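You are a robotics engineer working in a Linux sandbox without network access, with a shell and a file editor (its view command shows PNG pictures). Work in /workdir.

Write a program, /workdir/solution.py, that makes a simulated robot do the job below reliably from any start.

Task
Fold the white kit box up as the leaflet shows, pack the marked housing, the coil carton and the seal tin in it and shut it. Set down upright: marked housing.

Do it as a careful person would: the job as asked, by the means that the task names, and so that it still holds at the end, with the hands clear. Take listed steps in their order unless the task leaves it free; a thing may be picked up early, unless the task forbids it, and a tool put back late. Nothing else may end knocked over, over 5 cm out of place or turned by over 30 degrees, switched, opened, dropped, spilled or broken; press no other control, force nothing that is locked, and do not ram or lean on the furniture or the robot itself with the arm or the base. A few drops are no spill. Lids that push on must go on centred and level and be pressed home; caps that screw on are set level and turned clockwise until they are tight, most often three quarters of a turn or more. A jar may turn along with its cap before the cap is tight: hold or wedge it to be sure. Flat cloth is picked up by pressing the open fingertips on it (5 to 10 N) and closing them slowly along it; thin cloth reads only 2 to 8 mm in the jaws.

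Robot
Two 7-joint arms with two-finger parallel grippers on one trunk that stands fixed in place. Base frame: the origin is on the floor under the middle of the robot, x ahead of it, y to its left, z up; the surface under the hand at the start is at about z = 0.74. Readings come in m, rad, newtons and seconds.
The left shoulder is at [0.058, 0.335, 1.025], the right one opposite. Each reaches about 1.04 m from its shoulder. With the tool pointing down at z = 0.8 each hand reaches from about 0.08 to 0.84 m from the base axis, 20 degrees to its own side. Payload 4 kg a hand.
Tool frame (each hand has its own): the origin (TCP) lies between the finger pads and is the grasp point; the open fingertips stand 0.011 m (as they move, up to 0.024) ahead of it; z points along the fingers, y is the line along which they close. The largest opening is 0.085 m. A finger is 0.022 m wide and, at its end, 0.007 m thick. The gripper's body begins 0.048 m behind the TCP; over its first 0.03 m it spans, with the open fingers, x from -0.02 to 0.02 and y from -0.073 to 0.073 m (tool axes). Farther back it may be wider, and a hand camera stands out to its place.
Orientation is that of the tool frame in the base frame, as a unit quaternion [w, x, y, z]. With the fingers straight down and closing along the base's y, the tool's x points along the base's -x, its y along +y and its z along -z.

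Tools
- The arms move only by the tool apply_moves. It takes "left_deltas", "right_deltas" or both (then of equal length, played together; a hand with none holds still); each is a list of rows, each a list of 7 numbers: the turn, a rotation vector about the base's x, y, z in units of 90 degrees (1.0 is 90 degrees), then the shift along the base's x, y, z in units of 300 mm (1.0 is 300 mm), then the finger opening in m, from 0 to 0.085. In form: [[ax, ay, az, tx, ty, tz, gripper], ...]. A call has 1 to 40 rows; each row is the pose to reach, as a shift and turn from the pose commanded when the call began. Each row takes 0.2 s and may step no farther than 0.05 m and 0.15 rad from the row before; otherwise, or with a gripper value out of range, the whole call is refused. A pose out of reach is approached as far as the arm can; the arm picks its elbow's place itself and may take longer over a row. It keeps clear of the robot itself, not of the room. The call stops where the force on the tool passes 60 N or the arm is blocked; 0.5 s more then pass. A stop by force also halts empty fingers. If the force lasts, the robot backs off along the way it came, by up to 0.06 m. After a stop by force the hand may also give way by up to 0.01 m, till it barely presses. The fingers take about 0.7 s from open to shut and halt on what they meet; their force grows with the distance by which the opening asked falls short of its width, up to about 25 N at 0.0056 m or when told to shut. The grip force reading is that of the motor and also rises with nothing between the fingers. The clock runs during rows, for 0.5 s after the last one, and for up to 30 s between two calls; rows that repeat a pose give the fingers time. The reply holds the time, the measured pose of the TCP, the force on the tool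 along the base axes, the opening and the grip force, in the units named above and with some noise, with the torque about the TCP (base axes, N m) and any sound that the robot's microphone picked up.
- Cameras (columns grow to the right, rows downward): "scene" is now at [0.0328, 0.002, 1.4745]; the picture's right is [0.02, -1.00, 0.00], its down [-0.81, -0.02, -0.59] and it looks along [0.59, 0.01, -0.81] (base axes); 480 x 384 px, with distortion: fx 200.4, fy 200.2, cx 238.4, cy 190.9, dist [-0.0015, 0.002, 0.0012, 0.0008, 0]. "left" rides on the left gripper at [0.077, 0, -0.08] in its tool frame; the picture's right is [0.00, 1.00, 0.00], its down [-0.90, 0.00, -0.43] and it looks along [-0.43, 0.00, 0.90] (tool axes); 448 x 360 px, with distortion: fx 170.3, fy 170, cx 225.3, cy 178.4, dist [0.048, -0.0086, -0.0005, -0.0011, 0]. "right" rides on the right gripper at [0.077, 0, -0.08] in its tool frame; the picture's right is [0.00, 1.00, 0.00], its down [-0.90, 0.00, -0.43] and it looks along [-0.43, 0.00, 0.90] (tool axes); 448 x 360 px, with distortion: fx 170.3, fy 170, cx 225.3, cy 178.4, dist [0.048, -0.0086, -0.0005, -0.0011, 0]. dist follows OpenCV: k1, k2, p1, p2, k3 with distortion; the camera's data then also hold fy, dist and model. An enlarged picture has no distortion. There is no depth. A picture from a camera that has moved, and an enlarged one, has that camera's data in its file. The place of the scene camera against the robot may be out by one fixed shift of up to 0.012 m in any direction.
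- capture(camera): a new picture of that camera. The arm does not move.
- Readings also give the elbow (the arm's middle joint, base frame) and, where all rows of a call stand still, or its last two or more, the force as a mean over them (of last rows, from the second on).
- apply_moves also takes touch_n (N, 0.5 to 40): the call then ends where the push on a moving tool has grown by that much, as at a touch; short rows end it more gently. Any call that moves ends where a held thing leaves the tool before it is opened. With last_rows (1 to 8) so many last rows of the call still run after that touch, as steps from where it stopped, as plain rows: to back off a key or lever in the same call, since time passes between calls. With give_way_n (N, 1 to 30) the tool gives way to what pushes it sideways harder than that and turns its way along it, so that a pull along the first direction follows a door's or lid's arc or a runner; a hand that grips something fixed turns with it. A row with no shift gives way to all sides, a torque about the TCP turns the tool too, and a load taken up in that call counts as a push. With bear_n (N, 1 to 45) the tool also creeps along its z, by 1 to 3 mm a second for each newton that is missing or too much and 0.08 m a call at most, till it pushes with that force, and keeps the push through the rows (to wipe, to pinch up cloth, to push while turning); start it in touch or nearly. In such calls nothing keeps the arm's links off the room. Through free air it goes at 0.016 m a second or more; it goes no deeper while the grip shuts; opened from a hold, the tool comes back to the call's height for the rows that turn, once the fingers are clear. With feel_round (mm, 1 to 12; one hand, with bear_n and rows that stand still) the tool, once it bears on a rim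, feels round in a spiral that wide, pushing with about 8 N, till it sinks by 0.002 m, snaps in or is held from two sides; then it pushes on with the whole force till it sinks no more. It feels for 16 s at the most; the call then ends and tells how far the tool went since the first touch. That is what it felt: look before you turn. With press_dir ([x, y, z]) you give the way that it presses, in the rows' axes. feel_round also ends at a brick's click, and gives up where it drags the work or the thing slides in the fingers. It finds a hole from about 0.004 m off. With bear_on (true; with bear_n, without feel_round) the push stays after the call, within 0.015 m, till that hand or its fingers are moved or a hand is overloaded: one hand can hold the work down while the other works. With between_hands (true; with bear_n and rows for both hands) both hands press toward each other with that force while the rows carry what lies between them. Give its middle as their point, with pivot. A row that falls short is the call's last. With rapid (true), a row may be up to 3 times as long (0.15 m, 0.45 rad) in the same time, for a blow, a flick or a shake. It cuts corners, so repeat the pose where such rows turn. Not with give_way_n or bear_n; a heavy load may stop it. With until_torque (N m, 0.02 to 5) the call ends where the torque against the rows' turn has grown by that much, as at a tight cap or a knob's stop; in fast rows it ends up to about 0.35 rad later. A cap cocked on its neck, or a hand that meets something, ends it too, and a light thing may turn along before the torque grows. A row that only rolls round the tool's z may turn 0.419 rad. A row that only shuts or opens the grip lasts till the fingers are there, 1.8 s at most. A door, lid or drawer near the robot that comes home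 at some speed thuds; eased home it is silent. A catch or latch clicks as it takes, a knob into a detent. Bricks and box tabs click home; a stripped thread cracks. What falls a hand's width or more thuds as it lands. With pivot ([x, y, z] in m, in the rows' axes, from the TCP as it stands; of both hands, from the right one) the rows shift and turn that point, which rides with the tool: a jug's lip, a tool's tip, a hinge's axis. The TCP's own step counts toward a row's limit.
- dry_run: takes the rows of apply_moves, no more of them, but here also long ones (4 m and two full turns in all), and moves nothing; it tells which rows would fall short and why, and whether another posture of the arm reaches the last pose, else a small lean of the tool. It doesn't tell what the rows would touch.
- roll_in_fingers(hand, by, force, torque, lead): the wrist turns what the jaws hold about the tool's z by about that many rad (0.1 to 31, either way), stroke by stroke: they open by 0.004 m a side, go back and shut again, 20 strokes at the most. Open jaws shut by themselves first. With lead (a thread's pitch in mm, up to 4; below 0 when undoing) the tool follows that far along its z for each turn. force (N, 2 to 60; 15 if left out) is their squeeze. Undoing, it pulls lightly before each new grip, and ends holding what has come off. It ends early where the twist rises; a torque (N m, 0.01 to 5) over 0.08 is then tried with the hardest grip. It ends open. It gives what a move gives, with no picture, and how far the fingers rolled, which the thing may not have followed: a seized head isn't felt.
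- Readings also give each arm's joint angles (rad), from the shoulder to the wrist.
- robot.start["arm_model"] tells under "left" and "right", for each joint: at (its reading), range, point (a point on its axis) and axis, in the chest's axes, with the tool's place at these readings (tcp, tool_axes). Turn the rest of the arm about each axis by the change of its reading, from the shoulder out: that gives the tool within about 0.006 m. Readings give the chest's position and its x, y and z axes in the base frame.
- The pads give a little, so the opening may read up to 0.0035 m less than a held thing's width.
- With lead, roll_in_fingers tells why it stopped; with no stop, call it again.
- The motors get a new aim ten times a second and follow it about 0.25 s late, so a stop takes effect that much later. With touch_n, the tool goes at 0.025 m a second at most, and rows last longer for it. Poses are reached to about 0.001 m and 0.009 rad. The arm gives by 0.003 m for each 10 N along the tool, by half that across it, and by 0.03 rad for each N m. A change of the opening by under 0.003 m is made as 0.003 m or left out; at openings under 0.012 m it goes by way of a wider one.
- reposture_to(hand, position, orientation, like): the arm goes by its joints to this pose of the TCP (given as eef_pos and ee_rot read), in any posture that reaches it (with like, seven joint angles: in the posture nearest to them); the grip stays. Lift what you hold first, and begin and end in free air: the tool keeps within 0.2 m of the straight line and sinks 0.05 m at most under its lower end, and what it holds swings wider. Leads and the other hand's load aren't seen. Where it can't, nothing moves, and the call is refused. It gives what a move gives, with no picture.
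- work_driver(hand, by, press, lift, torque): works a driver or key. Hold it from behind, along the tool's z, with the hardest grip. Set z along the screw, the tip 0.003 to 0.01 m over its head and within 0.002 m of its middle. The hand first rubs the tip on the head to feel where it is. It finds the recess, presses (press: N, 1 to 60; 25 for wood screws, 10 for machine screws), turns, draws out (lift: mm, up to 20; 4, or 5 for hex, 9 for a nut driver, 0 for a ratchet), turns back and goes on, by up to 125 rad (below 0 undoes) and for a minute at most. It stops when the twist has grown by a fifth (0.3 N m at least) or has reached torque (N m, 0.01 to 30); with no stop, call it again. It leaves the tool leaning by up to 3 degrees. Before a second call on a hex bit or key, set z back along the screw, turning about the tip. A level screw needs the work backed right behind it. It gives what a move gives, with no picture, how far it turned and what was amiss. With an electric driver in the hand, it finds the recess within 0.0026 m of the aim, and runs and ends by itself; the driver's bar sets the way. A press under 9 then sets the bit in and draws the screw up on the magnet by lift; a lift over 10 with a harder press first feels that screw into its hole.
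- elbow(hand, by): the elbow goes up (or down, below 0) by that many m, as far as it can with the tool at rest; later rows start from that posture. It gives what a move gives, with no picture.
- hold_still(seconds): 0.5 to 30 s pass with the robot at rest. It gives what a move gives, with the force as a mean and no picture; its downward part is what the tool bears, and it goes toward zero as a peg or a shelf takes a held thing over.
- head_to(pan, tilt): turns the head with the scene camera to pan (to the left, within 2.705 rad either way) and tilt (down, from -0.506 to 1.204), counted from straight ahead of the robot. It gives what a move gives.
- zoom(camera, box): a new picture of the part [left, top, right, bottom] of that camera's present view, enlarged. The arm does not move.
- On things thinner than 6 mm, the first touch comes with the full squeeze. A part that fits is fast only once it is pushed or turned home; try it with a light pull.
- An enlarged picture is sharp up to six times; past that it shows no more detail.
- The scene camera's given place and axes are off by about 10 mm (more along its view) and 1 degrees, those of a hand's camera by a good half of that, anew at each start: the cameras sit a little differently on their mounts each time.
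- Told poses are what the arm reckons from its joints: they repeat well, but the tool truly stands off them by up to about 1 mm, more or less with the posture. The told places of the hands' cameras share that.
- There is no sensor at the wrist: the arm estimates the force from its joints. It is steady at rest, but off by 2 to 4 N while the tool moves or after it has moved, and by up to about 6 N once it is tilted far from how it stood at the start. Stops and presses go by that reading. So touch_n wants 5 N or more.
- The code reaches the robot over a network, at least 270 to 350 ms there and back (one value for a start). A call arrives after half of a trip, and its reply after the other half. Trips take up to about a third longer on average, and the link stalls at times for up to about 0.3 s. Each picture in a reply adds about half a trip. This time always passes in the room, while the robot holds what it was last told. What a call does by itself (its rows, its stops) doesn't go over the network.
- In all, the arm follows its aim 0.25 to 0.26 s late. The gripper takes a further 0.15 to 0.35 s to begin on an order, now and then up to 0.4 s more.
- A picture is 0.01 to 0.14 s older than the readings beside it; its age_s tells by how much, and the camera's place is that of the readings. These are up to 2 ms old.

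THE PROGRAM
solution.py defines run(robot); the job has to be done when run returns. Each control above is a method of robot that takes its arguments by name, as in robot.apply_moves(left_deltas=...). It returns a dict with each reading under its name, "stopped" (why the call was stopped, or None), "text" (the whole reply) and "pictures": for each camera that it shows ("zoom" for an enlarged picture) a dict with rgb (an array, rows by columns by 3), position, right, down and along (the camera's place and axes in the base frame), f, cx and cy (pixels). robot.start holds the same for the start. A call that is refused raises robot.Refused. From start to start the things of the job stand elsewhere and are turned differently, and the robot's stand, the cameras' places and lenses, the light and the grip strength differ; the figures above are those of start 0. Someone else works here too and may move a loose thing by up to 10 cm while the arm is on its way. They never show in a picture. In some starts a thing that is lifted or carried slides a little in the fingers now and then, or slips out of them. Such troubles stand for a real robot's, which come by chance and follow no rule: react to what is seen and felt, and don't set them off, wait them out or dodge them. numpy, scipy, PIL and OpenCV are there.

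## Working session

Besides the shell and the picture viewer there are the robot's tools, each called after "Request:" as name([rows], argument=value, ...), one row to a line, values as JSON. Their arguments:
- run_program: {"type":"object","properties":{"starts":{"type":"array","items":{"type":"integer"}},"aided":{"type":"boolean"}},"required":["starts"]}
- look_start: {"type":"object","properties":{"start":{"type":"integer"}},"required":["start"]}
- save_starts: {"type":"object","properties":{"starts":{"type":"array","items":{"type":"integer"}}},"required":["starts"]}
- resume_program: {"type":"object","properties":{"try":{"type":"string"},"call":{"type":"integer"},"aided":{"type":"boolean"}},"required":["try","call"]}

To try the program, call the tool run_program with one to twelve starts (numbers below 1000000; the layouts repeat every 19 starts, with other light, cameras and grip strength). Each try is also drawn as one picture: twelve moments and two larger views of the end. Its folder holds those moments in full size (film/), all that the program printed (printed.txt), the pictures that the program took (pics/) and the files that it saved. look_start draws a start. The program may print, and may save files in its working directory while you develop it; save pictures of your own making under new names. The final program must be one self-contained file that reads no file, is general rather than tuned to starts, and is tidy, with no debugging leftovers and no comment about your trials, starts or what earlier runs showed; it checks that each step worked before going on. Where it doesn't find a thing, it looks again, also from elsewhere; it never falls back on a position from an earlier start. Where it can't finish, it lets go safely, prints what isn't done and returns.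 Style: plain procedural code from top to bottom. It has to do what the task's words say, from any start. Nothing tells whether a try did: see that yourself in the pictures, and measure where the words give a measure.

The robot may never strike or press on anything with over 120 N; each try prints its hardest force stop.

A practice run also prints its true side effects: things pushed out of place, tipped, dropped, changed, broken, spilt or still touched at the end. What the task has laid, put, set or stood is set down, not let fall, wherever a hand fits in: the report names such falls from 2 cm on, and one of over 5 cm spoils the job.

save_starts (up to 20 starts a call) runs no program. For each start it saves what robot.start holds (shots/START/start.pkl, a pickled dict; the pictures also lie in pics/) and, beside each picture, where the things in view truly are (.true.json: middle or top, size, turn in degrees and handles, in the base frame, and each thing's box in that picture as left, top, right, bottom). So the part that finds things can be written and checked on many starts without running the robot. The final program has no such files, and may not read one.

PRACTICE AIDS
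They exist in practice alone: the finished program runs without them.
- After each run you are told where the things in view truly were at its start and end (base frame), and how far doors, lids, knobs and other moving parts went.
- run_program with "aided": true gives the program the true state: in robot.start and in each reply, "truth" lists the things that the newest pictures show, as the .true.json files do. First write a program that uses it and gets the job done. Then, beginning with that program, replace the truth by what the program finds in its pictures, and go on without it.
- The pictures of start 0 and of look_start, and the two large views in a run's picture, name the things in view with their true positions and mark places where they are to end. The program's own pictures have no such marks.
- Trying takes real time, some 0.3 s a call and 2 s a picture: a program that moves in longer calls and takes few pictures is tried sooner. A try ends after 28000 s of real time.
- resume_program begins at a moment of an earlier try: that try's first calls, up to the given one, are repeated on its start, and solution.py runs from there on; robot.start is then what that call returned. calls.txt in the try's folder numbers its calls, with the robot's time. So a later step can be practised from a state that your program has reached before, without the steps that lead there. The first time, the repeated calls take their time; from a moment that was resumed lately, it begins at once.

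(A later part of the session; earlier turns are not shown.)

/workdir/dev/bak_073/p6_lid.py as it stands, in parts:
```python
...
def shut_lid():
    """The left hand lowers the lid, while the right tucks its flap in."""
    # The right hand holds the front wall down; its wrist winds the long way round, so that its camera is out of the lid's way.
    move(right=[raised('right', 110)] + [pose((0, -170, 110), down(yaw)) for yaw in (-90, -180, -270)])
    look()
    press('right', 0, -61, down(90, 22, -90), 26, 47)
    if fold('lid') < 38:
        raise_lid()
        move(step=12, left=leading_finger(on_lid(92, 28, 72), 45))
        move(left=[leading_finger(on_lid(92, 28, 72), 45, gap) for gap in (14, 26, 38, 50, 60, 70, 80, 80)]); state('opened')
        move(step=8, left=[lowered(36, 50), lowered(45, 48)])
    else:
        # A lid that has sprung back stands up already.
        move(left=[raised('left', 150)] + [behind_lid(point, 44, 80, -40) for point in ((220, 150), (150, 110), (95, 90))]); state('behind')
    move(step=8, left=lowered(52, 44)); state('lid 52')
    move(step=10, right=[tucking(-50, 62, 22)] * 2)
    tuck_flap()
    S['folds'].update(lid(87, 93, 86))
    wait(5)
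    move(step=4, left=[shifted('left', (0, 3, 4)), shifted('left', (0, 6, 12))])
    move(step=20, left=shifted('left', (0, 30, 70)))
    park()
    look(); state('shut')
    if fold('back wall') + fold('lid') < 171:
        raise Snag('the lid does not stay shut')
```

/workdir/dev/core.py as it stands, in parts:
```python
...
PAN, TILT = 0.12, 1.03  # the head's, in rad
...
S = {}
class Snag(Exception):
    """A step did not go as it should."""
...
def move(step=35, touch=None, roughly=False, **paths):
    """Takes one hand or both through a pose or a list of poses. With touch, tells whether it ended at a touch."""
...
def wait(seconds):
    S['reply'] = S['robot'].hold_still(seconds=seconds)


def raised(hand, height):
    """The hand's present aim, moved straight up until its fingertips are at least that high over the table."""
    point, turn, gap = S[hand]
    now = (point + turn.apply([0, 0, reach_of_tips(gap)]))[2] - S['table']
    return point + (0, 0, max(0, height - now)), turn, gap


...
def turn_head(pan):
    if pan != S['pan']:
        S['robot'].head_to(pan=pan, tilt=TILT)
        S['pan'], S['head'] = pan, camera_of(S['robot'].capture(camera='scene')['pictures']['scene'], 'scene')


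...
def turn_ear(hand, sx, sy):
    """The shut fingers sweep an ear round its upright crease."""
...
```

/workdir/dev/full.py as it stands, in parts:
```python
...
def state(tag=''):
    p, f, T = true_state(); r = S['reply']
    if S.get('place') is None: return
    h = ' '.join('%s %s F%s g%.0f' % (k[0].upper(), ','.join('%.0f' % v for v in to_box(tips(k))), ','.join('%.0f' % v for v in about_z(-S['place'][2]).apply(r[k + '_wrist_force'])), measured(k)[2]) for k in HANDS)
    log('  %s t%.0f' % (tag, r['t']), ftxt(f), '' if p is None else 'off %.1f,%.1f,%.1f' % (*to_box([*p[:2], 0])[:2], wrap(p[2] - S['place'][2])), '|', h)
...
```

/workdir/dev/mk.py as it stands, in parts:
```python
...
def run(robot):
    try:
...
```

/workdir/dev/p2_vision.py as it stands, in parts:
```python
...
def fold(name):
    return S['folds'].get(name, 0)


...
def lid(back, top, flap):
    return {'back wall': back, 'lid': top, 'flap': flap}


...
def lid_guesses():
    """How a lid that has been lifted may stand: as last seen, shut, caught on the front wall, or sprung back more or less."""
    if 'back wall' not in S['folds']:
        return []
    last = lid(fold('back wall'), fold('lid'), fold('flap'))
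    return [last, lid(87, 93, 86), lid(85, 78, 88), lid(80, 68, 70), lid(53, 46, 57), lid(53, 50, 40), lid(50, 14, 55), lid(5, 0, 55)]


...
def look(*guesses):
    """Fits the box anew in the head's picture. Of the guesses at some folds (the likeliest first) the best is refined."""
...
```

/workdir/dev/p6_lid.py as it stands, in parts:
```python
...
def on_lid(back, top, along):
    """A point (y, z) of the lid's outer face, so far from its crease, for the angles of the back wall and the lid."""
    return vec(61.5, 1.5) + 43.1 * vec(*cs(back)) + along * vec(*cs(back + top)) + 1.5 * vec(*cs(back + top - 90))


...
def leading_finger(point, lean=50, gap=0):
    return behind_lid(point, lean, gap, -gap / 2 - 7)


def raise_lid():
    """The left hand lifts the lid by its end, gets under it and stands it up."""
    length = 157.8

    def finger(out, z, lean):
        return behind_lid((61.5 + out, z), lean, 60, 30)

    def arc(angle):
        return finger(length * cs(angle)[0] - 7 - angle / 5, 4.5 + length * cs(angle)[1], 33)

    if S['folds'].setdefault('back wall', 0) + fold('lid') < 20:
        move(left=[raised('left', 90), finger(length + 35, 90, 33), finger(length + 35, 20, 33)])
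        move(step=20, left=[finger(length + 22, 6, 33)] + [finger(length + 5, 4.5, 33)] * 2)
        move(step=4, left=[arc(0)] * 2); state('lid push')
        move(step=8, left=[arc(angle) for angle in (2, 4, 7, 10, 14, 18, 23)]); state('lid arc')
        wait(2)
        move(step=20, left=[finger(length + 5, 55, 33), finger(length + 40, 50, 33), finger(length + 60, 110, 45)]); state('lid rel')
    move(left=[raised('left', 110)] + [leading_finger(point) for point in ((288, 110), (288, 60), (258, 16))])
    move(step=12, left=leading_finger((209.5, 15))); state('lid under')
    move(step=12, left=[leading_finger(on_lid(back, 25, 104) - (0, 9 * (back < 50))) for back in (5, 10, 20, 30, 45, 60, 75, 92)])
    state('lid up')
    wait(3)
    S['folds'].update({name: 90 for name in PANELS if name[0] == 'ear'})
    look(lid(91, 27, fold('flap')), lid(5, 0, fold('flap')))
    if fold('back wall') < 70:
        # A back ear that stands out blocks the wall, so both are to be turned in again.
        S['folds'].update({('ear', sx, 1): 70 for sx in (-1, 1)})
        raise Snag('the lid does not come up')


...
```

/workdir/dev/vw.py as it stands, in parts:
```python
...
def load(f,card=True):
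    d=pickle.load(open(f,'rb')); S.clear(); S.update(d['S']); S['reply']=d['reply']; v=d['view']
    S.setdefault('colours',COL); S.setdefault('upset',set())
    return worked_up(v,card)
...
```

```bash
cd /workdir && cut -c1-200 runs/078_start105/log.txt | head -64
```

```text
  look v1 moved 0.2 q0.93 s0.82 err -1.2,-1.7,-0.7
  press f0 0 k 1.6 t540 Ls=89 Rs=89 LFe=91 RFe=90 LBe=87 RBe=89 F=91 T=91 I=88 off -1.2,-1.7,-0.7 | L -37,264,250 F-4,1,0 g85 R -0,-60,47 F-8,-9,28 g0
  out t546 Ls=89 Rs=89 LFe=91 RFe=91 RBe=6 F=91 T=91 I=88 Rw=93 off -1.0,-1.5,-0.2 | L 64,92,22 F-3,-1,0 g0 R 0,-60,47 F-7,-9,28 g0
  knocked t555 LBe=87 RBe=33 Fl=54 Lw=93 Rw=92 off -0.6,-0.8,0.0 | L -36,264,250 F-3,-1,-2 g85 R -36,-566,250 F0,0,0 g85
SHUT THE LID
  look v3 moved 1.2 q0.87 s1.00 err -1.6,-2.2,-0.4
  look v4 moved 0.3 q0.86 s0.87 err -1.7,-2.0,-0.3
  press f0 2 k 1.6 t570 Ls=89 Rs=89 LFe=90 RFe=90 LBe=87 RBe=33 F=91 T=90 I=89 off -1.7,-2.0,-0.3 | L -37,263,250 F-3,0,-0 g85 R 0,-60,47 F-6,-7,27 g0
  lid push t579 Ls=89 Rs=89 LFe=91 RFe=91 F=91 T=90 I=89 Lid=2 Fl=55 Lw=93 Rw=92 off -1.0,-1.8,-0.2 | L -0,188,21 F-1,2,2 g61 R 1,-59,47 F-5,-6,27 g0
  lid arc t583 Ls=89 Rs=89 LFe=91 RFe=91 F=91 T=90 I=89 Lid=31 Fl=55 Lw=93 Rw=92 off -0.7,-1.8,-0.3 | L 0,170,82 F-2,2,0 g60 R 1,-59,47 F-5,-5,26 g0
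  lid rel t588 Ls=89 Rs=89 LFe=91 RFe=91 LBe=87 RBe=33 F=91 T=90 I=89 Fl=54 off -0.5,-1.4,-0.1 | L -0,259,131 F-1,-1,1 g60 R 2,-59,47 F-5,-5,26 g0
  lid under t592 Ls=89 Rs=89 LFe=91 RFe=91 F=91 T=90 I=89 Lid=13 Fl=54 Lw=93 Rw=92 off -0.5,-1.0,-0.2 | L 1,214,9 F-2,0,2 g0 R 2,-59,47 F-4,-4,25 g0
  lid up t598 Ls=89 Rs=89 LFe=91 RFe=91 LBe=87 RBe=33 F=91 T=90 I=89 Lid=37 off -0.1,-0.8,-0.2 | L -0,18,132 F-3,-0,3 g0 R 2,-59,47 F-4,-4,25 g0
  look v5 moved 2.3 q0.80 s0.60 err -1.4,-2.4,-0.7 B=11(-0) Lid=12(37) Fl=61(?)
SNAG shut the lid the lid does not come up
  look v7 moved 2.2 q0.83 s1.00 err -1.3,-1.9,-0.7 B=10(-0) Lid=25(37) Fl=67(55)
  look v8 moved 0.4 q0.84 s1.00 err -1.3,-2.1,-0.8 B=8(?) Lid=28(37) Fl=65(55)
  look v9 moved 0.2 q0.84 s0.88 err -1.1,-2.1,-0.6 B=4(0) Lid=34(?) Fl=61(55)
  press f0 2 k 1.4 t635 Ls=89 Rs=89 LFe=91 RFe=91 LBe=87 RBe=33 F=91 T=90 I=89 Fl=55 off -1.1,-2.1,-0.6 | L -37,261,250 F-2,-1,0 g85 R 0,-61,47 F-8,-8,31 g0
  ear over t642 Ls=89 Rs=89 LFe=91 RFe=91 LBe=87 RBe=163 F=91 T=90 I=89 Rw=93 off -2.7,0.3,1.8 | L 55,32,10 F-4,0,0 g0 R 2,-58,47 F-4,-4,29 g0
  look v10 moved 6.2 q0.77 s0.88 err -1.3,-5.4,-2.2 RBe=121(93)
  ear over t658 Ls=89 Rs=89 LFe=90 RFe=91 LBe=162 RBe=93 F=91 T=90 I=89 Lw=93 off 2.0,-4.4,-3.6 | L -55,32,10 F0,1,0 g0 R 1,-64,47 F-2,-1,27 g0
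  look v11 moved 4.5 q0.78 s0.88 err -1.7,-6.4,-1.8 LBe=102(95)
  lid under t676 Ls=89 Rs=89 LFe=90 RFe=90 F=90 T=90 I=89 Lid=30 Fl=51 Lw=93 Rw=92 off -1.7,-6.4,-1.8 | L 0,215,9 F-4,-0,2 g0 R -1,-66,47 F-2,-1,27 g0
  lid up t682 Ls=89 Rs=89 LFe=90 RFe=90 LBe=95 RBe=93 F=91 T=90 I=89 Lid=40 off -1.7,-6.4,-1.8 | L -1,18,132 F-1,0,2 g0 R -1,-66,46 F-1,-2,27 g0
  look v12 moved 3.8 q0.74 s0.61 err -1.2,-2.5,-0.5 B=12(-0) Lid=9(40) Fl=61(?)
SNAG shut the lid the lid does not come up
  look v14 moved 2.3 q0.87 s1.00 err -1.4,-1.4,-0.2 B=4(0) Lid=35(40) Fl=62(55)
  look v15 moved 0.3 q0.88 s1.00 err -1.2,-2.1,-0.2 B=-2(?) Lid=44(40) Fl=55(55)
  look v16 moved 0.2 q0.88 s0.87 err -1.5,-1.7,-0.1 B=-3(0) Lid=44(?) Fl=54(55)
  press f0 1 k 1.6 t717 Ls=89 Rs=89 LFe=90 RFe=90 LBe=95 RBe=93 F=91 T=90 I=89 Fl=55 off -1.5,-1.7,-0.1 | L -38,258,250 F-3,-1,-0 g85 R 0,-60,47 F-8,-7,27 g0
  ear over t724 Ls=89 Rs=89 LFe=90 RFe=90 LBe=95 RBe=163 F=91 T=90 I=89 Rw=93 off -2.6,0.3,1.9 | L 55,33,10 F-4,-1,-0 g0 R 1,-58,47 F-6,-4,24 g0
  look v17 moved 9.6 q0.71 s0.89 err -1.5,-9.0,-1.4 RBe=121(97)
  ear over t741 Ls=89 Rs=89 LFe=90 RFe=90 LBe=167 RBe=96 F=90 T=90 I=89 Lw=93 off 4.9,-8.7,-5.4 | L -55,33,10 F-1,1,1 g0 R 1,-68,47 F-2,-1,23 g0
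  look v18 moved 7.1 q0.71 s0.88 err -1.3,-10.3,-1.5 LBe=121(100)
  lid under t760 Ls=89 Rs=89 LFe=90 RFe=90 F=90 T=90 I=89 Lid=30 Fl=49 Lw=92 Rw=92 off -1.3,-10.1,-1.6 | L -1,214,10 F-4,1,1 g0 R -1,-69,47 F-2,-2,22 g0
  lid up t767 Ls=89 Rs=89 LFe=90 RFe=90 LBe=100 RBe=96 F=90 T=90 I=89 Lid=42 Fl=55 off -1.3,-9.9,-1.6 | L -1,18,133 F-1,1,2 g0 R -1,-70,47 F-2,-2,22 g0
  look v19 moved 4.6 q0.68 s0.62 err -1.1,-5.3,-0.6 B=13(?) Lid=10(42) Fl=54(55)
SNAG shut the lid the lid does not come up
  look v21 moved 2.0 q0.87 s1.00 err -1.2,-1.7,-0.6 B=3(0) Lid=37(41) Fl=62(55)
  look v22 moved 0.4 q0.89 s1.00 err -1.3,-2.2,-0.4 B=-3(?) Lid=46(41) Fl=54(55)
  look v23 moved 0.3 q0.87 s0.87 err -1.1,-1.7,-0.3 B=-3(0) Lid=46(?) Fl=54(55)
  press f0 1 k 1.8 t802 Ls=89 Rs=89 LFe=90 RFe=90 LBe=100 RBe=96 F=91 T=90 I=89 Fl=55 off -1.1,-1.7,-0.3 | L -50,253,250 F-4,-0,1 g85 R 0,-60,47 F-7,-5,25 g0
  ear over t810 Ls=89 Rs=89 LFe=90 RFe=90 LBe=100 RBe=164 F=91 T=90 I=89 Rw=93 off -2.9,0.5,2.6 | L 55,33,10 F-2,-0,-0 g0 R 2,-58,47 F-3,-2,23 g0
  look v24 moved 10.6 q0.66 s0.89 err -1.4,-9.6,-1.6 RBe=121(98)
  ear over t826 Ls=89 Rs=89 LFe=90 RFe=90 LBe=170 RBe=98 F=90 T=90 I=89 Lw=93 off 5.0,-9.8,-5.8 | L -56,33,9 F-2,0,0 g0 R 1,-69,47 F-2,-2,22 g0
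  look v25 moved 7.2 q0.67 s0.88 err -1.4,-10.7,-1.5 LBe=122(102)
  lid under t845 Ls=89 Rs=89 LFe=90 RFe=90 F=90 T=90 I=89 Lid=30 Fl=48 Lw=91 Rw=92 off -0.9,-10.6,-1.5 | L -1,214,10 F-2,1,3 g0 R -1,-70,47 F-1,-2,21 g0
  lid up t851 Ls=89 Rs=89 LFe=90 RFe=90 LBe=102 RBe=98 F=90 T=90 I=89 Lid=43 Fl=55 off -1.0,-10.4,-1.4 | L -1,19,133 F-2,-1,2 g0 R -1,-70,46 F-1,-2,21 g0
  look v26 moved 3.4 q0.64 s0.61 err -1.0,-7.0,-0.1 B=12(?) Lid=12(43) Fl=54(55)
SNAG shut the lid the lid does not come up
  look v28 moved 3.3 q0.87 s1.00 err -1.2,-1.9,-0.2 B=4(-0) Lid=38(43) Fl=63(55)
  look v29 moved 0.4 q0.88 s1.00 err -0.9,-2.2,-0.0 B=-3(?) Lid=48(43) Fl=54(55)
  look v30 moved 0.3 q0.87 s0.87 err -0.7,-1.9,0.1 B=-4(-0) Lid=48(?) Fl=54(55)
  press f0 0 k 2.2 t886 Ls=89 Rs=89 LFe=90 RFe=90 LBe=102 RBe=98 F=91 T=90 I=90 Fl=55 off -0.7,-1.9,0.1 | L -62,249,251 F-4,1,0 g85 R 0,-60,47 F-5,-7,22 g0
  ear over t893 Ls=89 Rs=89 LFe=90 RFe=90 LBe=102 RBe=163 F=90 T=90 I=90 Rw=93 off -2.8,0.4,3.0 | L 54,32,10 F-5,1,0 g0 R 1,-58,47 F-1,-2,19 g0
  look v31 moved 10.8 q0.62 s0.88 err -1.1,-10.1,-1.5 RBe=121(98)
  ear over t909 Ls=89 Rs=89 LFe=90 RFe=90 LBe=171 RBe=98 F=89 T=89 I=90 Lw=93 off 5.7,-10.4,-6.4 | L -55,32,10 F-2,1,-1 g0 R 0,-70,47 F-1,-1,17 g0
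  look v32 moved 8.3 q0.64 s0.88 err -1.4,-11.9,-1.4 LBe=121(103)
  lid under t929 Ls=89 Rs=89 LFe=90 RFe=90 F=89 T=89 I=90 Lid=32 Fl=47 Lw=90 Rw=92 off -1.5,-11.7,-1.5 | L -0,214,9 F-2,1,2 g0 R -2,-72,47 F-1,-2,17 g0
  lid up t935 Ls=89 Rs=89 LFe=90 RFe=90 LBe=103 RBe=98 F=89 T=89 I=90 Lid=44 Fl=55 off -1.5,-11.7,-1.5 | L -1,19,133 F-2,0,2 g0 R -2,-72,47 F-2,-2,17 g0
  look v33 moved 3.7 q0.61 s0.61 err -0.8,-8.0,-0.0 B=10(?) Lid=16(44) Fl=54(55)
SNAG shut the lid the lid does not come up
  look v35 moved 1.9 q0.86 s1.00 err -0.6,-1.6,-0.2 B=3(-0) Lid=40(44) Fl=63(55)
```

```bash
cd /workdir && for d in runs/067_start105 runs/067_start74 runs/067_start108; do grep -A9 "SHUT THE LID" $d/log.txt | grep -E "lid (push|arc|rel|under|up)" | sed -E 's/Ls=.* I=[0-9]+//' | cut -c1-150; done; cat dev/ears.py | head -50
```

```text
  lid push t556  Lid=2 Fl=56 Lw=93 Rw=92 off -0.9,-1.5,-0.1 | L -0,188,22 F-1,2,1 g61 R 1,-60,47 F-6,-8,24 g0
  lid arc t560  Lid=12 Fl=55 Lw=93 Rw=92 off -0.9,-1.5,-0.1 | L -0,171,83 F-2,0,0 g60 R 2,-60,47 F-6,-7,24 g0
  lid rel t565  B=4 Fl=54 off -0.7,-0.7,-0.0 | L -0,258,131 F-3,0,2 g60 R 2,-60,47 F-6,-7,23 g0
  lid under t569  Lid=2 Fl=55 Lw=93 Rw=92 off -0.2,-0.7,-0.1 | L -1,215,10 F-1,1,1 g0 R 2,-60,47 F-5,-7,23 g0
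  lid up t576  Lid=26 Fl=54 Lw=93 Rw=92 off -0.2,-0.5,-0.1 | L -0,19,133 F-3,2,1 g0 R 3,-59,47 F-4,-7,23 g0
  lid push t546  Lid=2 Fl=56 Lw=92 Rw=94 off -0.6,-1.1,0.1 | L -0,188,21 F1,3,-2 g61 R 1,-59,47 F-4,-5,25 g0
  lid arc t550  Lid=12 Fl=56 Lw=92 Rw=94 off -0.4,-1.1,0.2 | L -0,170,83 F2,1,-3 g60 R 1,-59,47 F-4,-4,24 g0
  lid rel t555  B=5 Fl=55 off -0.1,-0.9,0.1 | L -0,258,132 F2,-1,-2 g60 R 1,-59,47 F-3,-3,24 g0
  lid under t559  Lid=2 Fl=56 Lw=92 Rw=94 off -0.1,-0.8,0.2 | L -0,214,10 F2,0,-3 g0 R 2,-59,47 F-3,-2,23 g0
  lid up t565  Lid=27 Fl=55 Lw=92 Rw=94 off 0.4,-0.8,0.1 | L -1,18,133 F3,1,-2 g0 R 2,-59,47 F-3,-3,24 g0
  lid push t562  Lid=1 Fl=56 Lw=93 Rw=92 off 0.5,-0.9,0.5 | L 0,192,21 F-3,6,-1 g62 R 0,-60,47 F-6,-4,25 g0
  lid arc t566  Lid=12 Fl=55 Lw=93 Rw=92 off 0.6,-0.6,0.4 | L -1,170,83 F-2,-0,-2 g60 R 1,-60,47 F-6,-4,25 g0
  lid rel t571  B=5 Fl=55 off 0.8,-0.1,0.5 | L -1,258,132 F-2,-1,-2 g60 R 1,-59,47 F-6,-4,25 g0
  lid under t575  Lid=2 Fl=56 Lw=93 Rw=92 off 1.0,-0.1,0.6 | L -1,214,10 F-4,2,-0 g0 R 1,-59,47 F-5,-4,24 g0
  lid up t582  Lid=27 Fl=54 Lw=93 Rw=92 off 1.5,0.1,0.5 | L -0,19,133 F-1,1,-0 g0 R 2,-59,47 F-4,-4,25 g0
import glob,re,pickle,sys,numpy as np,warnings
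sys.path.insert(0,'/workdir/dev')
import core as C
for f in sorted(glob.glob('runs/0[4-7]*_start*/log.txt')):
    s=open(f).read()
    m=re.search(r'SHUT THE LID\n  look v(\d+).*\n  look v(\d+).*\n  press.*LBe=(\d+) RBe=(\d+)',s)
    if not m: continue
    try: d=pickle.load(open(f[:-7]+'v%03d.pkl'%int(m.group(2)),'rb'))
    except Exception as e: continue
    C.S.clear(); C.S.update(d['S']); C.S['reply']=d['reply']
    v=C.worked_up(d['view'],True); C.box_view=lambda folds:v
    r=[C.angle_of(('ear',sx,1),88) for sx in (1,-1)]
    print(f[5:-8].replace('_start',':'),'R %.0f(%s) L %.0f(%s);'%(r[0],m.group(4),r[1],m.group(3)),end=' ')
```

```bash
cd /workdir && awk '$2>655 && $2<690' runs/078_start105/calls.txt; python3 - <<'E'
import pickle
d=pickle.load(open('/workdir/runs/078_start105/saves.pkl','rb'))
print({k:v[0] for k,v in d.items()})
E
ls runs/078_start105/*.pkl | head -20
```

```text
287 657.6 s apply_moves
288 661.4 s hold_still
289 663.4 s apply_moves
290 666.0 s apply_moves
291 666.3 s zoom
292 671.8 s apply_moves
293 674.0 s apply_moves
294 675.8 s apply_moves
295 682.0 s apply_moves
296 685.8 s hold_still
297 686.1 s zoom
298 687.7 s apply_moves
299 689.0 s apply_moves
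{'shut the lid': 554.9}
runs/078_start105/saves.pkl
runs/078_start105/v003.pkl
runs/078_start105/v004.pkl
runs/078_start105/v005.pkl
runs/078_start105/v006.pkl
runs/078_start105/v007.pkl
runs/078_start105/v008.pkl
runs/078_start105/v009.pkl
runs/078_start105/v010.pkl
runs/078_start105/v011.pkl
runs/078_start105/v012.pkl
runs/078_start105/v013.pkl
runs/078_start105/v014.pkl
runs/078_start105/v015.pkl
runs/078_start105/v016.pkl
runs/078_start105/v017.pkl
runs/078_start105/v018.pkl
runs/078_start105/v019.pkl
runs/078_start105/v020.pkl
runs/078_start105/v021.pkl
```

```bash
cd /workdir && cat > dev/mkv.py <<'E'
"""mkv.py run_dir vNNN 'code' : like mk.py, with the state kept beside a picture"""
import sys, pickle, subprocess
d = pickle.load(open('%s/%s.pkl' % (sys.argv[1], sys.argv[2]), 'rb'))['S']
pre = "S.update(pickle.loads(%r)); S['pan'] = None; turn_head(PAN)\n" % pickle.dumps(d)
subprocess.run(['python3', '/workdir/dev/mk.py', pre + sys.argv[3]])
E
python3 dev/mkv.py runs/078_start105 v011 "S['left'] = leading_finger((209.5, 15))
def seen(tag):
    S['reply']['truth'] = S['robot'].zoom(camera='scene', box=[150, 100, 290, 212])['truth']; state(tag)
seen('start')
for back in (5, 10, 20, 30, 45, 60):
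    move(step=12, left=leading_finger(on_lid(back, 25, 104) - (0, 9 * (back < 50)))); seen('b%d' % back)"
```

```text
(no output)
```

Request:
resume_program(try="078_start105", call=294, aided=true)

```text
start 105: the program ran to its end; ended at 689 s after 15 calls; force stops 0; side effects: kit box front is still touched; kit box roll is still touched; kit box flap is still touched; picture: runs/079_start105/film.png
truly, at the start (base frame, m): white kit box middle [0.396, 0.129, 0.741], turned -2.0 degrees; marked housing middle [0.517, -0.022, 0.756], turned -158.0 degrees; white kit box inside top [0.396, 0.131, 0.743], turned -2.0 degrees; coil carton middle [0.625, -0.094, 0.755], turned -75.0 degrees; seal tin middle [0.287, -0.056, 0.75], turned -16.0 degrees; white kit box right front ear middle [0.496, 0.04, 0.741], turned to -0.0 degrees (shut 90.0, open 0.0); white kit box inner wall middle [0.391, -0.004, 0.741], turned to 0.0 degrees (shut 90.0, open 0.0); white kit box right lid wing middle [0.495, 0.289, 0.741], turned to 0.0 degrees (shut 90.0, open 0.0); white kit box right back ear middle [0.502, 0.208, 0.741], turned to 0.0 degrees (shut 90.0, open 0.0); white kit box wall top middle [0.392, 0.021, 0.741], turned to -0.0 degrees (shut 90.0, open 0.0); white kit box lid middle [0.402, 0.29, 0.741], turned to -0.0 degrees (shut 90.0, open 0.0); white kit box back wall middle [0.399, 0.212, 0.741], turned to -0.0 degrees (shut 90.0, open 0.0); white kit box front wall middle [0.393, 0.046, 0.741], turned to -0.0 degrees (shut 90.0, open 0.0); white kit box lid flap middle [0.404, 0.364, 0.741], turned to 0.0 degrees (shut 90.0, open 0.0); white kit box right side middle [0.499, 0.125, 0.741], turned to 0.0 degrees (shut 90.0, open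 0.0); red air hose middle [0.41, -0.335, 0.743]
truly, at the end (base frame, m): white kit box middle [0.44, 0.191, 0.741], turned 1.0 degrees; marked housing middle [0.436, 0.197, 0.759], turned 91.0 degrees; white kit box inside top [0.44, 0.193, 0.743], turned 1.0 degrees; coil carton middle [0.389, 0.178, 0.758], turned -76.0 degrees; seal tin middle [0.485, 0.185, 0.753], turned -70.0 degrees; white kit box wall top middle [0.441, 0.133, 0.784], turned to 90.1 degrees (shut 90.0, open 0.0); white kit box lid flap middle [0.439, 0.298, 0.871], turned to 51.5 degrees (shut 90.0, open 0.0); white kit box front wall middle [0.441, 0.13, 0.763], turned to 90.4 degrees (shut 90.0, open 0.0); white kit box inner wall middle [0.441, 0.137, 0.763], turned to 88.9 degrees (shut 90.0, open 0.0); white kit box lid middle [0.439, 0.303, 0.802], turned to 76.2 degrees (shut 90.0, open 0.0); white kit box right side middle [0.522, 0.192, 0.763], turned to 89.2 degrees (shut 90.0, open 0.0); white kit box right lid wing middle [0.515, 0.288, 0.807], turned to 92.5 degrees (shut 90.0, open 0.0); white kit box left lid wing middle [0.363, 0.286, 0.807], turned to 92.8 degrees (shut 90.0, open 0.0); white kit box left side middle [0.358, 0.19, 0.763], turned to 89.2 degrees (shut 90.0, open 0.0); white kit box right back ear middle [0.497, 0.248, 0.763], turned to 93.3 degrees (shut 90.0, open 0.0); white kit box left back ear middle [0.382, 0.246, 0.763], turned to 95.2 degrees (shut 90.0, open 0.0)
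truly, parts that move: white kit box right front ear turns from 90 (shut) to 0 (open) degrees: -0 at the start, -0 to -0 on the way, -0 at the end; white kit box inner wall turns from 90 (shut) to 0 (open) degrees: 0 at the start, 0 to 88.9 on the way, 88.9 at the end; white kit box right lid wing turns from 90 (shut) to 0 (open) degrees: 0 at the start, 0 to 92.6 on the way, 92.5 at the end; white kit box right back ear turns from 90 (shut) to 0 (open) degrees: 0 at the start, 0 to 163.1 on the way, 93.3 at the end; white kit box wall top turns from 90 (shut) to 0 (open) degrees: -0 at the start, -0 to 90.7 on the way, 90.1 at the end; white kit box lid turns from 90 (shut) to 0 (open) degrees: -0 at the start, -0 to 76.4 on the way, 76.2 at the end; white kit box back wall turns from 90 (shut) to 0 (open) degrees: -0 at the start, -0 to 7.2 on the way, 7.2 at the end; white kit box front wall turns from 90 (shut) to 0 (open) degrees: -0 at the start, -0 to 90.6 on the way, 90.4 at the end
```

```bash
cd /workdir && cut -c1-200 runs/079_start105/log.txt
```

```text
  start t676 Ls=89 Rs=89 LBe=95 RBe=93 F=90 T=90 I=89 Lid=30 Fl=51 Lw=93 Rw=92 off 2.1,-4.4,-3.5 | L 11,216,10 F-4,0,2 g0 R 1,-64,47 F-2,-0,27 g0
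  b5 t679 Ls=89 Rs=89 LBe=95 RBe=93 F=90 T=90 I=89 Lid=30 Fl=51 Lw=93 Rw=92 off 2.1,-4.4,-3.5 | L 11,202,42 F-4,1,1 g0 R 1,-64,47 F-1,-0,26 g0
  b10 t681 Ls=89 Rs=89 LBe=95 RBe=93 F=90 T=90 I=89 Lid=35 Fl=51 Lw=93 Rw=92 off 2.1,-4.4,-3.5 | L 11,196,53 F-3,1,1 g0 R 1,-64,47 F-1,-0,26 g0
  b20 t683 Ls=89 Rs=89 LBe=95 RBe=93 F=90 T=90 I=89 Lid=44 Fl=51 Lw=93 Rw=92 off 2.1,-4.4,-3.5 | L 11,183,74 F-2,0,1 g0 R 1,-64,47 F-1,-1,27 g0
  b30 t685 Ls=89 Rs=89 LBe=95 RBe=93 F=90 T=90 I=89 Lid=53 Fl=51 Lw=93 Rw=92 off 2.4,-4.4,-3.6 | L 11,166,93 F-3,0,1 g0 R 1,-64,46 F-2,-1,27 g0
  b45 t687 Ls=89 Rs=89 LBe=95 RBe=93 F=90 T=90 I=89 Lid=66 Fl=51 Lw=93 Rw=92 off 2.6,-4.4,-3.6 | L 11,136,114 F-3,-0,1 g0 R 1,-64,46 F-2,-1,27 g0
  b60 t689 Ls=89 Rs=89 LBe=95 RBe=93 F=90 T=90 I=89 Lid=76 Fl=52 Lw=93 Rw=92 off 2.6,-4.4,-3.6 | L 11,100,136 F-1,-0,1 g0 R 1,-64,46 F-2,-1,26 g0
end t689 cpu 1
```

```bash
cd /workdir && python3 dev/mkv.py runs/078_start105 v011 "S['place'] = true_state(S['robot'].zoom(camera='scene', box=[150, 100, 290, 212]))[0]
S['left'] = measured('left')
def seen(tag):
    S['reply']['truth'] = S['robot'].zoom(camera='scene', box=[150, 100, 290, 212])['truth']; state(tag); log('     flap at', to_box(1000 * vec(*true_state()[2]['white kit box lid']['pivot'])))
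move(step=12, left=leading_finger((209.5, 15))); seen('start')
for p in ((150, 15), (130, 15), (118, 15)):
    move(step=12, left=leading_finger(p)); seen('in %d' % p[0])
for back in (10, 20, 30, 45, 60):
    move(step=6, left=leading_finger(on_lid(back, 50, 20))); seen('b%d' % back)"
```

```text
(no output)
```

Request:
resume_program(try="078_start105", call=294, aided=true)

```text
start 105: the program ran to its end; ended at 694 s after 21 calls; force stops 0; side effects: kit box front is still touched; kit box roll is still touched; kit box lid is still touched; picture: runs/080_start105/film.png
truly, at the start (base frame, m): white kit box middle [0.396, 0.129, 0.741], turned -2.0 degrees; marked housing middle [0.517, -0.022, 0.756], turned -158.0 degrees; white kit box inside top [0.396, 0.131, 0.743], turned -2.0 degrees; coil carton middle [0.625, -0.094, 0.755], turned -75.0 degrees; seal tin middle [0.287, -0.056, 0.75], turned -16.0 degrees; white kit box right front ear middle [0.496, 0.04, 0.741], turned to -0.0 degrees (shut 90.0, open 0.0); white kit box inner wall middle [0.391, -0.004, 0.741], turned to 0.0 degrees (shut 90.0, open 0.0); white kit box right lid wing middle [0.495, 0.289, 0.741], turned to 0.0 degrees (shut 90.0, open 0.0); white kit box right back ear middle [0.502, 0.208, 0.741], turned to 0.0 degrees (shut 90.0, open 0.0); white kit box wall top middle [0.392, 0.021, 0.741], turned to -0.0 degrees (shut 90.0, open 0.0); white kit box lid middle [0.402, 0.29, 0.741], turned to -0.0 degrees (shut 90.0, open 0.0); white kit box back wall middle [0.399, 0.212, 0.741], turned to -0.0 degrees (shut 90.0, open 0.0); white kit box front wall middle [0.393, 0.046, 0.741], turned to -0.0 degrees (shut 90.0, open 0.0); white kit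 box lid flap middle [0.404, 0.364, 0.741], turned to 0.0 degrees (shut 90.0, open 0.0); white kit box right side middle [0.499, 0.125, 0.741], turned to 0.0 degrees (shut 90.0, open 0.0); red air hose middle [0.41, -0.335, 0.743]
truly, at the end (base frame, m): white kit box middle [0.44, 0.191, 0.742], turned 1.0 degrees; marked housing middle [0.436, 0.197, 0.759], turned 91.0 degrees; white kit box inside top [0.44, 0.193, 0.743], turned 1.0 degrees; coil carton middle [0.389, 0.178, 0.758], turned -76.0 degrees; seal tin middle [0.485, 0.185, 0.754], turned -70.0 degrees; white kit box wall top middle [0.441, 0.133, 0.784], turned to 90.1 degrees (shut 90.0, open 0.0); white kit box lid middle [0.439, 0.254, 0.823], turned to 72.5 degrees (shut 90.0, open 0.0); white kit box front wall middle [0.441, 0.129, 0.763], turned to 90.6 degrees (shut 90.0, open 0.0); white kit box back wall middle [0.439, 0.267, 0.758], turned to 47.0 degrees (shut 90.0, open 0.0); white kit box right back ear middle [0.497, 0.248, 0.764], turned to 93.3 degrees (shut 90.0, open 0.0); white kit box left back ear middle [0.382, 0.245, 0.764], turned to 96.7 degrees (shut 90.0, open 0.0); white kit box left lid wing middle [0.363, 0.237, 0.817], turned to 92.8 degrees (shut 90.0, open 0.0); white kit box right lid wing middle [0.516, 0.24, 0.817], turned to 92.5 degrees (shut 90.0, open 0.0); white kit box lid flap middle [0.44, 0.209, 0.875], turned to 50.6 degrees (shut 90.0, open 0.0); white kit box right side middle [0.522, 0.192, 0.763], turned to 89.2 degrees (shut 90.0, open 0.0); white kit box left side middle [0.358, 0.19, 0.763], turned to 89.2 degrees (shut 90.0, open 0.0)
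truly, parts that move: white kit box right front ear turns from 90 (shut) to 0 (open) degrees: -0 at the start, -0 to -0 on the way, -0 at the end; white kit box inner wall turns from 90 (shut) to 0 (open) degrees: 0 at the start, 0 to 0 on the way, 0 at the end; white kit box right lid wing turns from 90 (shut) to 0 (open) degrees: 0 at the start, 0 to 92.5 on the way, 92.5 at the end; white kit box right back ear turns from 90 (shut) to 0 (open) degrees: 0 at the start, 0 to 93.3 on the way, 93.3 at the end; white kit box wall top turns from 90 (shut) to 0 (open) degrees: -0 at the start, -0 to 90.1 on the way, 90.1 at the end; white kit box lid turns from 90 (shut) to 0 (open) degrees: -0 at the start, -0 to 73.9 on the way, 72.5 at the end; white kit box back wall turns from 90 (shut) to 0 (open) degrees: -0 at the start, -0 to 47 on the way, 47 at the end; white kit box front wall turns from 90 (shut) to 0 (open) degrees: -0 at the start, -0 to 90.6 on the way, 90.6 at the end
```

```bash
cd /workdir && cut -c1-200 runs/080_start105/log.txt
```

```text
  start t679 Ls=89 Rs=89 LBe=95 RBe=93 F=90 T=90 Lid=30 Fl=51 Lw=93 Rw=92 off 0.0,0.0,0.0 | L 0,214,9 F-4,-1,2 g0 R 3,-60,47 F-2,-1,27 g0
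     flap at [  0.8 104.2   0.9]
  in 150 t681 Ls=89 Rs=89 LBe=95 RBe=93 F=90 T=90 B=1 Lid=51 Fl=51 Lw=93 Rw=92 off 0.0,0.0,0.0 | L -0,154,10 F-2,1,2 g0 R 3,-60,46 F-1,-1,26 g0
     flap at [  0.8 104.2   1.9]
  in 130 t683 Ls=89 Rs=89 LBe=95 RBe=93 F=91 T=90 B=3 Lid=60 Fl=51 Lw=93 Rw=92 off 0.0,0.0,0.0 | L -0,134,9 F-2,1,3 g0 R 3,-60,46 F-2,-1,27 g0
     flap at [  0.8 104.2   3.9]
  in 118 t684 Ls=89 Rs=89 LBe=95 RBe=93 F=91 T=90 B=4 Lid=64 Fl=51 Lw=93 Rw=92 off 0.2,-0.0,0.0 | L -0,122,10 F-3,1,2 g0 R 3,-60,46 F-1,-1,27 g0
     flap at [  0.8 104.2   4.9]
  b10 t686 Ls=89 Rs=89 LBe=95 RBe=93 F=91 T=90 B=6 Lid=64 Fl=51 Lw=93 Rw=92 off 0.4,0.2,-0.0 | L 0,120,20 F-2,0,-0 g0 R 3,-60,46 F-2,-1,26 g0
     flap at [  0.8 104.2   6.9]
  b20 t688 Ls=89 Rs=89 LBe=95 RBe=93 F=91 T=90 B=10 Lid=65 Fl=51 Lw=93 Rw=92 off 0.4,0.2,-0.0 | L 0,115,29 F-1,3,0 g0 R 3,-61,46 F-2,-2,27 g0
     flap at [  0.8 104.2  11.9]
  b30 t689 Ls=89 Rs=89 LBe=95 RBe=93 F=91 T=90 B=14 Lid=70 Fl=51 Lw=93 Rw=92 off 0.4,-0.0,0.0 | L 0,109,37 F-2,2,-2 g0 R 3,-62,46 F-2,-4,27 g0
     flap at [  0.8 103.2  18.9]
  b45 t691 Ls=89 Rs=89 LBe=95 RBe=93 F=91 T=90 B=30 Lid=74 Fl=51 Lw=93 Rw=92 off 0.4,-0.0,0.0 | L 0,97,47 F-3,3,0 g0 R 3,-61,46 F-1,-4,27 g0
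     flap at [ 0.7 98.2 27.9]
  b60 t693 Ls=89 Rs=89 LBe=97 RBe=93 F=91 T=90 B=47 Lid=73 Fl=51 Lw=93 Rw=92 off 0.4,0.2,-0.0 | L 0,83,53 F-1,2,2 g0 R 3,-60,46 F-1,-2,26 g0
     flap at [ 0.6 91.2 33.9]
end t693 cpu 0
```

```bash
cd /workdir && cp dev/bak_073/p6_lid.py dev/p6_lid.py && python3 - <<'E'
p='dev/p6_lid.py'; s=open(p).read()
s=s.replace('''def raise_lid():
''','''def get_under_lid():
    move(left=[raised('left', 110)] + [leading_finger(point) for point in ((288, 110), (288, 60), (258, 16))])
    move(step=12, left=leading_finger((209.5, 15))); state('lid under')


def free_back_wall():
    """For a wall that has stayed down under the lid: the ears, which may block it, go in again, and a finger pushes close to it."""
    for sx in (1, -1):
        S['folds']['ear', sx, 1] = 70
        turn_ear('left', sx, 1)
        S['folds']['ear', sx, 1] = 90
        look()
    get_under_lid()
    move(step=12, left=leading_finger((118, 15)))
    move(step=6, left=[leading_finger(on_lid(back, 50, 20)) for back in (10, 20, 30, 45, 60, 75, 88)]); state('prised')
    wait(3)
    move(step=20, left=[leading_finger(point) for point in ((130, 60), (220, 110))])
    look(); state('freed')
    if fold('back wall') < 20:
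        raise Snag('the back wall does not come up')


def raise_lid():
''')
s=s.replace('''    move(left=[raised('left', 110)] + [leading_finger(point) for point in ((288, 110), (288, 60), (258, 16))])
    move(step=12, left=leading_finger((209.5, 15))); state('lid under')
    move(step=12, left=[leading_finger(on_lid(back, 25''','''    get_under_lid()
    move(step=12, left=[leading_finger(on_lid(back, 25''')
s=s.replace("""    look(lid(91, 27, fold('flap')), lid(5, 0, fold('flap')))
""","""    look(*[lid(back, top, fold('flap')) for back, top in ((91, 27), (5, 0), (0, 38))])
""")
s=s.replace("""    if fold('lid') < 38:
""","""    if fold('back wall') < 20 < fold('lid'):
        free_back_wall()
    if fold('lid') < 32:
""")
open(p,'w').write(s)
p='dev/p2_vision.py'; s=open(p).read()
s=s.replace('''    """How a lid that has been lifted may stand: as last seen, shut, caught on the front wall, or sprung back more or less."""
    if 'back wall' not in S['folds']:
        return []
    last = lid(fold('back wall'), fold('lid'), fold('flap'))
    return [last, lid(87, 93, 86), lid(85, 78, 88), lid(80, 68, 70), lid(53, 46, 57), lid(53, 50, 40), lid(50, 14, 55), lid(5, 0, 55)]
''','''    """How a lid that has been lifted may stand: as last seen, shut, caught on the front wall, or sprung back more or less."""
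    if 'back wall' not in S['folds']:
        return []
    return [lid(*angles) for angles in ((fold('back wall'), fold('lid'), fold('flap')), (87, 93, 86), (85, 78, 88), (80, 68, 70),
                                        (53, 46, 57), (53, 50, 40), (50, 14, 55), (38, 42, 55), (0, 38, 55), (5, 0, 55))]
''')
open(p,'w').write(s)
E
python3 dev/mk.py "press('right', 0, -61, down(0, 22, -90), 26, 47)
move(left=[raised('left', 75)] + [pose(p, down(0, 12, 90)) for p in ((55, 43, 80), (55, 43, 22))])
move(step=10, left=[pose(p, down(0, 12, 90)) for p in ((55, 70, 22), (64, 92, 22))]); state('out')
wait(1)
move(left=pose((64, 92, 80), down(0, 12, 90))); park(); table_view(); state('knocked')
job_from('shut the lid')" 67:105 'shut the lid'
```

```text
/workdir/runs/067_start105 531.4 call ['238']
```

Request:
resume_program(try="067_start105", call=238, aided=true)

```text
start 105: the program ran to its end; ended at 735 s after 80 calls; force stops 0; side effects: none; picture: runs/081_start105/film.png
truly, at the start (base frame, m): white kit box middle [0.396, 0.129, 0.741], turned -2.0 degrees; marked housing middle [0.517, -0.022, 0.756], turned -158.0 degrees; white kit box inside top [0.396, 0.131, 0.743], turned -2.0 degrees; coil carton middle [0.625, -0.094, 0.755], turned -75.0 degrees; seal tin middle [0.287, -0.056, 0.75], turned -16.0 degrees; white kit box right front ear middle [0.496, 0.04, 0.741], turned to -0.0 degrees (shut 90.0, open 0.0); white kit box inner wall middle [0.391, -0.004, 0.741], turned to 0.0 degrees (shut 90.0, open 0.0); white kit box right lid wing middle [0.495, 0.289, 0.741], turned to 0.0 degrees (shut 90.0, open 0.0); white kit box right back ear middle [0.502, 0.208, 0.741], turned to 0.0 degrees (shut 90.0, open 0.0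); white kit box wall top middle [0.392, 0.021, 0.741], turned to -0.0 degrees (shut 90.0, open 0.0); white kit box lid middle [0.402, 0.29, 0.741], turned to -0.0 degrees (shut 90.0, open 0.0); white kit box back wall middle [0.399, 0.212, 0.741], turned to -0.0 degrees (shut 90.0, open 0.0); white kit box front wall middle [0.393, 0.046, 0.741], turned to -0.0 degrees (shut 90.0, open 0.0); white kit box lid flap middle [0.404, 0.364, 0.741], turned to 0.0 degrees (shut 90.0, open 0.0); white kit box right side middle [0.499, 0.125, 0.741], turned to 0.0 degrees (shut 90.0, open 0.0); red air hose middle [0.41, -0.335, 0.743]
truly, at the end (base frame, m): white kit box middle [0.44, 0.192, 0.741], turned 1.0 degrees; marked housing middle [0.435, 0.198, 0.759], turned 91.0 degrees; white kit box inside top [0.44, 0.194, 0.743], turned 1.0 degrees; coil carton middle [0.389, 0.179, 0.758], turned -76.0 degrees; seal tin middle [0.484, 0.186, 0.753], turned -68.0 degrees; red air hose middle [0.41, -0.335, 0.743]; red plug middle [0.291, -0.365, 0.747], turned -90.0 degrees; yellow plug middle [0.291, -0.425, 0.747], turned -90.0 degrees; red plug middle [0.291, -0.305, 0.747], turned -90.0 degrees; white kit box back wall middle [0.439, 0.255, 0.763], turned to 87.0 degrees (shut 90.0, open 0.0); white kit box left back ear middle [0.382, 0.25, 0.763], turned to 89.3 degrees (shut 90.0, open 0.0); white kit box right back ear middle [0.496, 0.252, 0.763], turned to 89.3 degrees (shut 90.0, open 0.0); white kit box lid middle [0.44, 0.2, 0.785], turned to 92.7 degrees (shut 90.0, open 0.0); white kit box left lid wing middle [0.363, 0.196, 0.769], turned to 91.5 degrees (shut 90.0, open 0.0); white kit box left side middle [0.358, 0.191, 0.763], turned to 89.2 degrees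 (shut 90.0, open 0.0); white kit box right lid wing middle [0.517, 0.198, 0.769], turned to 87.3 degrees (shut 90.0, open 0.0)
truly, parts that move: white kit box right front ear turns from 90 (shut) to 0 (open) degrees: -0 at the start, -0 to -0 on the way, -0 at the end; white kit box inner wall turns from 90 (shut) to 0 (open) degrees: 0 at the start, 0 to 89.1 on the way, 89.1 at the end; white kit box right lid wing turns from 90 (shut) to 0 (open) degrees: 0 at the start, 0 to 92.6 on the way, 87.3 at the end; white kit box right back ear turns from 90 (shut) to 0 (open) degrees: 0 at the start, 0 to 164.3 on the way, 89.3 at the end; white kit box wall top turns from 90 (shut) to 0 (open) degrees: -0 at the start, -0 to 90.7 on the way, 90 at the end; white kit box lid turns from 90 (shut) to 0 (open) degrees: -0 at the start, -0 to 92.7 on the way, 92.7 at the end; white kit box back wall turns from 90 (shut) to 0 (open) degrees: -0 at the start, -0 to 87 on the way, 87 at the end; white kit box front wall turns from 90 (shut) to 0 (open) degrees: -0 at the start, -0 to 90.6 on the way, 89.3 at the end
Could not shut the lid: the lid does not come up.
The box is folded, packed and shut.
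```

```bash
cd /workdir && sed -E 's/Ls=[0-9]+ Rs=[0-9]+ //; s/LFe=[0-9]+ RFe=[0-9]+ //' runs/081_start105/log.txt | cut -c1-180 | sed -n 12,70p
```

```text
  lid under t592 LFe=91 LBe=87 F=91 T=90 I=89 Lid=13 Fl=54 Lw=93 Rw=92 off -0.6,-1.2,-0.1 | L 0,214,9 F-1,1,2 g0 R 2,-59,47 F-4,-6,26 g0
  lid up t598 LFe=91 LBe=87 RBe=34 F=91 T=90 I=89 Lid=37 Lw=93 off -0.1,-0.7,-0.2 | L -1,18,132 F-1,0,2 g0 R 2,-59,47 F-4,-4,27 g0
  look v5 moved 2.0 q0.87 s0.60 err -1.5,-2.0,-0.3 B=-0(-0) Lid=39(37) Fl=61(?)
SNAG shut the lid the lid does not come up
  look v7 moved 2.1 q0.87 s1.00 err -1.3,-2.3,-0.4 B=-2(-0) Lid=41(37) Fl=55(55)
  look v8 moved 0.1 q0.86 s1.00 err -1.5,-2.3,-0.3 B=-2(?) Lid=41(37) Fl=55(55)
  look v9 moved 0.3 q0.85 s0.88 err -1.3,-1.9,-0.3 B=-2(0) Lid=41(37) Fl=55(55)
  press f0 0 k 1.4 t634 LFe=91 LBe=87 RBe=34 F=91 T=90 I=89 Lid=37 Fl=55 off -1.3,-1.9,-0.3 | L -38,262,251 F-3,-1,-1 g85 R 1,-60,47 F-7,-9,29 g0
  ear over t641 LFe=91 LBe=87 RBe=164 F=91 T=90 I=89 Lid=34 Rw=93 off -3.1,0.5,2.0 | L 55,32,11 F-3,-0,1 g0 R 2,-58,47 F-3,-4,26 g0
  look v10 moved 6.5 q0.77 s0.89 err -1.4,-5.5,-1.6 RBe=121(94)
  look v11 moved 4.1 q0.90 s0.88 err -1.5,-1.4,-0.1 B=-3(-0) Lid=34(30) Fl=51(51)
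  ear over t659 LFe=90 LBe=160 RBe=94 F=91 T=90 I=89 Lid=30 Lw=93 off 1.7,-0.7,-1.7 | L -55,32,10 F-2,0,0 g0 R 3,-60,47 F-1,-3,26 g0
  look v12 moved 3.3 q0.90 s0.88 err -1.2,-1.6,0.2 LBe=98(94)
  look v13 moved 0.5 q0.89 s0.88 err -0.8,-1.4,0.1 B=-3(-0) Lid=33(30) Fl=51(51)
  lid under t680 LFe=90 RBe=94 F=91 T=90 I=89 Lid=30 Fl=51 Lw=93 Rw=92 off -0.9,-1.2,0.1 | L 0,215,10 F-3,1,2 g0 R 2,-60,47 F-1,-3,26 g0
  prised t686 LFe=90 LBe=94 RBe=154 F=91 T=90 I=89 B=76 Lid=60 Fl=51 Lw=93 Rw=86 off -0.9,-1.1,0.1 | L 0,56,60 F-4,6,19 g0 R 2,-61,47 F-1,-3,27 g0
  look v14 moved 0.5 q0.88 s0.88 err -1.1,-1.8,-0.2 B=40(39) Lid=41(40) Fl=50(51)
  freed t693 LFe=90 LBe=94 RBe=94 F=91 T=90 I=89 B=39 Lid=40 Fl=51 off -1.1,-1.8,-0.2 | L 1,225,105 F-1,-2,1 g0 R 2,-62,46 F-1,-4,27 g0
  behind t697 LFe=90 LBe=94 RBe=94 F=91 T=90 I=89 B=46 Lid=46 Fl=51 Lw=93 Rw=85 off -0.9,-1.5,-0.1 | L -0,124,62 F-4,-0,1 g80 R 2,-62,46 F-1,-4,27 g0
  lid 52 t700 LFe=90 LBe=94 RBe=94 F=91 T=90 I=89 B=85 Lid=58 Fl=51 Lw=93 Rw=87 off -0.9,-1.5,-0.1 | L 0,35,63 F-2,2,1 g81 R 2,-62,46 F-1,-4,27 g0
  lid low t704 LFe=90 LBe=93 RBe=93 F=89 T=90 I=89 B=84 Lid=70 Fl=51 Lw=93 Rw=87 off -0.9,-3.8,-0.6 | L 1,31,56 F-3,-0,3 g80 R -0,-99,71 F-0,-1,-1 g0
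  flap in t709 LFe=90 LBe=89 RBe=89 F=89 T=90 I=89 B=84 Lid=71 Fl=104 Lw=93 Rw=87 off -0.9,-3.8,-0.6 | L 1,31,56 F-3,1,4 g81 R 1,-58,49 F1,-4,0 g0
  flap down t711 LFe=90 LBe=89 RBe=89 F=89 T=90 I=89 B=86 Lid=82 Fl=101 Lw=92 Rw=87 off -0.5,0.2,0.1 | L 0,28,46 F-1,3,6 g81 R 0,-59,48 F-0,-4,0 g0
  flap deep t712 LFe=90 LBe=89 RBe=89 F=89 T=90 I=89 B=86 Lid=86 Fl=91 Lw=92 Rw=87 off -0.5,1.5,0.1 | L 0,28,42 F-0,3,7 g82 R -0,-60,48 F-1,-3,0 g0
   STOP stopped in row 4 (left hand): the held thing left the tool; the comman
  flap left t714 Rs=89 LBe=89 RBe=89 F=89 T=90 I=89 B=86 Lid=88 Fl=90 Lw=92 Rw=87 off -0.6,0.2,0.2 | L 0,27,40 F-1,1,2 g80 R -0,-111,68 F0,-1,1 g0
  home t716 Rs=89 LBe=89 RBe=89 F=89 T=90 I=89 B=87 Lid=92 Fl=87 Lw=92 Rw=87 off -0.6,0.0,0.0 | L 1,27,34 F-3,-3,4 g81 R -0,-111,68 F0,-1,1 g0
  look v15 moved 2.5 q0.96 s1.00 err -1.1,-2.2,-0.1 B=90(87) Lid=96(93) Fl=89(?)
  shut t734 LBe=89 RBe=89 B=87 Lid=93 Lw=92 Rw=87 off -1.1,-2.2,-0.1 | L -36,256,250 F-2,-1,1 g85 R -51,-574,250 F1,1,-1 g85
end t734 cpu 6
```

```bash
cd /workdir && sed -i 's/for back in (10, 20, 30, 45, 60, 75, 88)\]); state(.prised.)/for back in (10, 20, 30, 45, 60, 70)]); state('"'"'prised'"'"')/' dev/p6_lid.py && sed -i "s/    if fold('back wall') < 20:$/    if fold('back wall') < 15:/; s/if fold('back wall') < 20 < fold('lid'):/if fold('back wall') < 15 and fold('lid') > 20:/" dev/p6_lid.py && sed -i 's/(38, 42, 55)/(30, 42, 55)/' dev/p2_vision.py && grep -n "back wall') <\|prised" dev/p6_lid.py && python3 dev/mk.py "press('right', 0, -61, down(0, 22, -90), 26, 47)
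move(left=[raised('left', 75)] + [pose(p, down(0, 12, 90)) for p in ((-55, 43, 80), (-55, 43, 22))])
move(step=10, left=[pose(p, down(0, 12, 90)) for p in ((-55, 70, 22), (-56, 74, 22))]); state('out')
wait(1)
move(left=pose((-56, 72, 80), down(0, 12, 90))); park(); table_view(); state('knocked')
job_from('shut the lid')" 67:74 'shut the lid'
```

```text
33:    move(step=6, left=[leading_finger(on_lid(back, 50, 20)) for back in (10, 20, 30, 45, 60, 70)]); state('prised')
37:    if fold('back wall') < 15:
64:    if fold('back wall') < 70:
102:    if fold('back wall') < 15 and fold('lid') > 20:
/workdir/runs/067_start74 521.0 call ['235']
```

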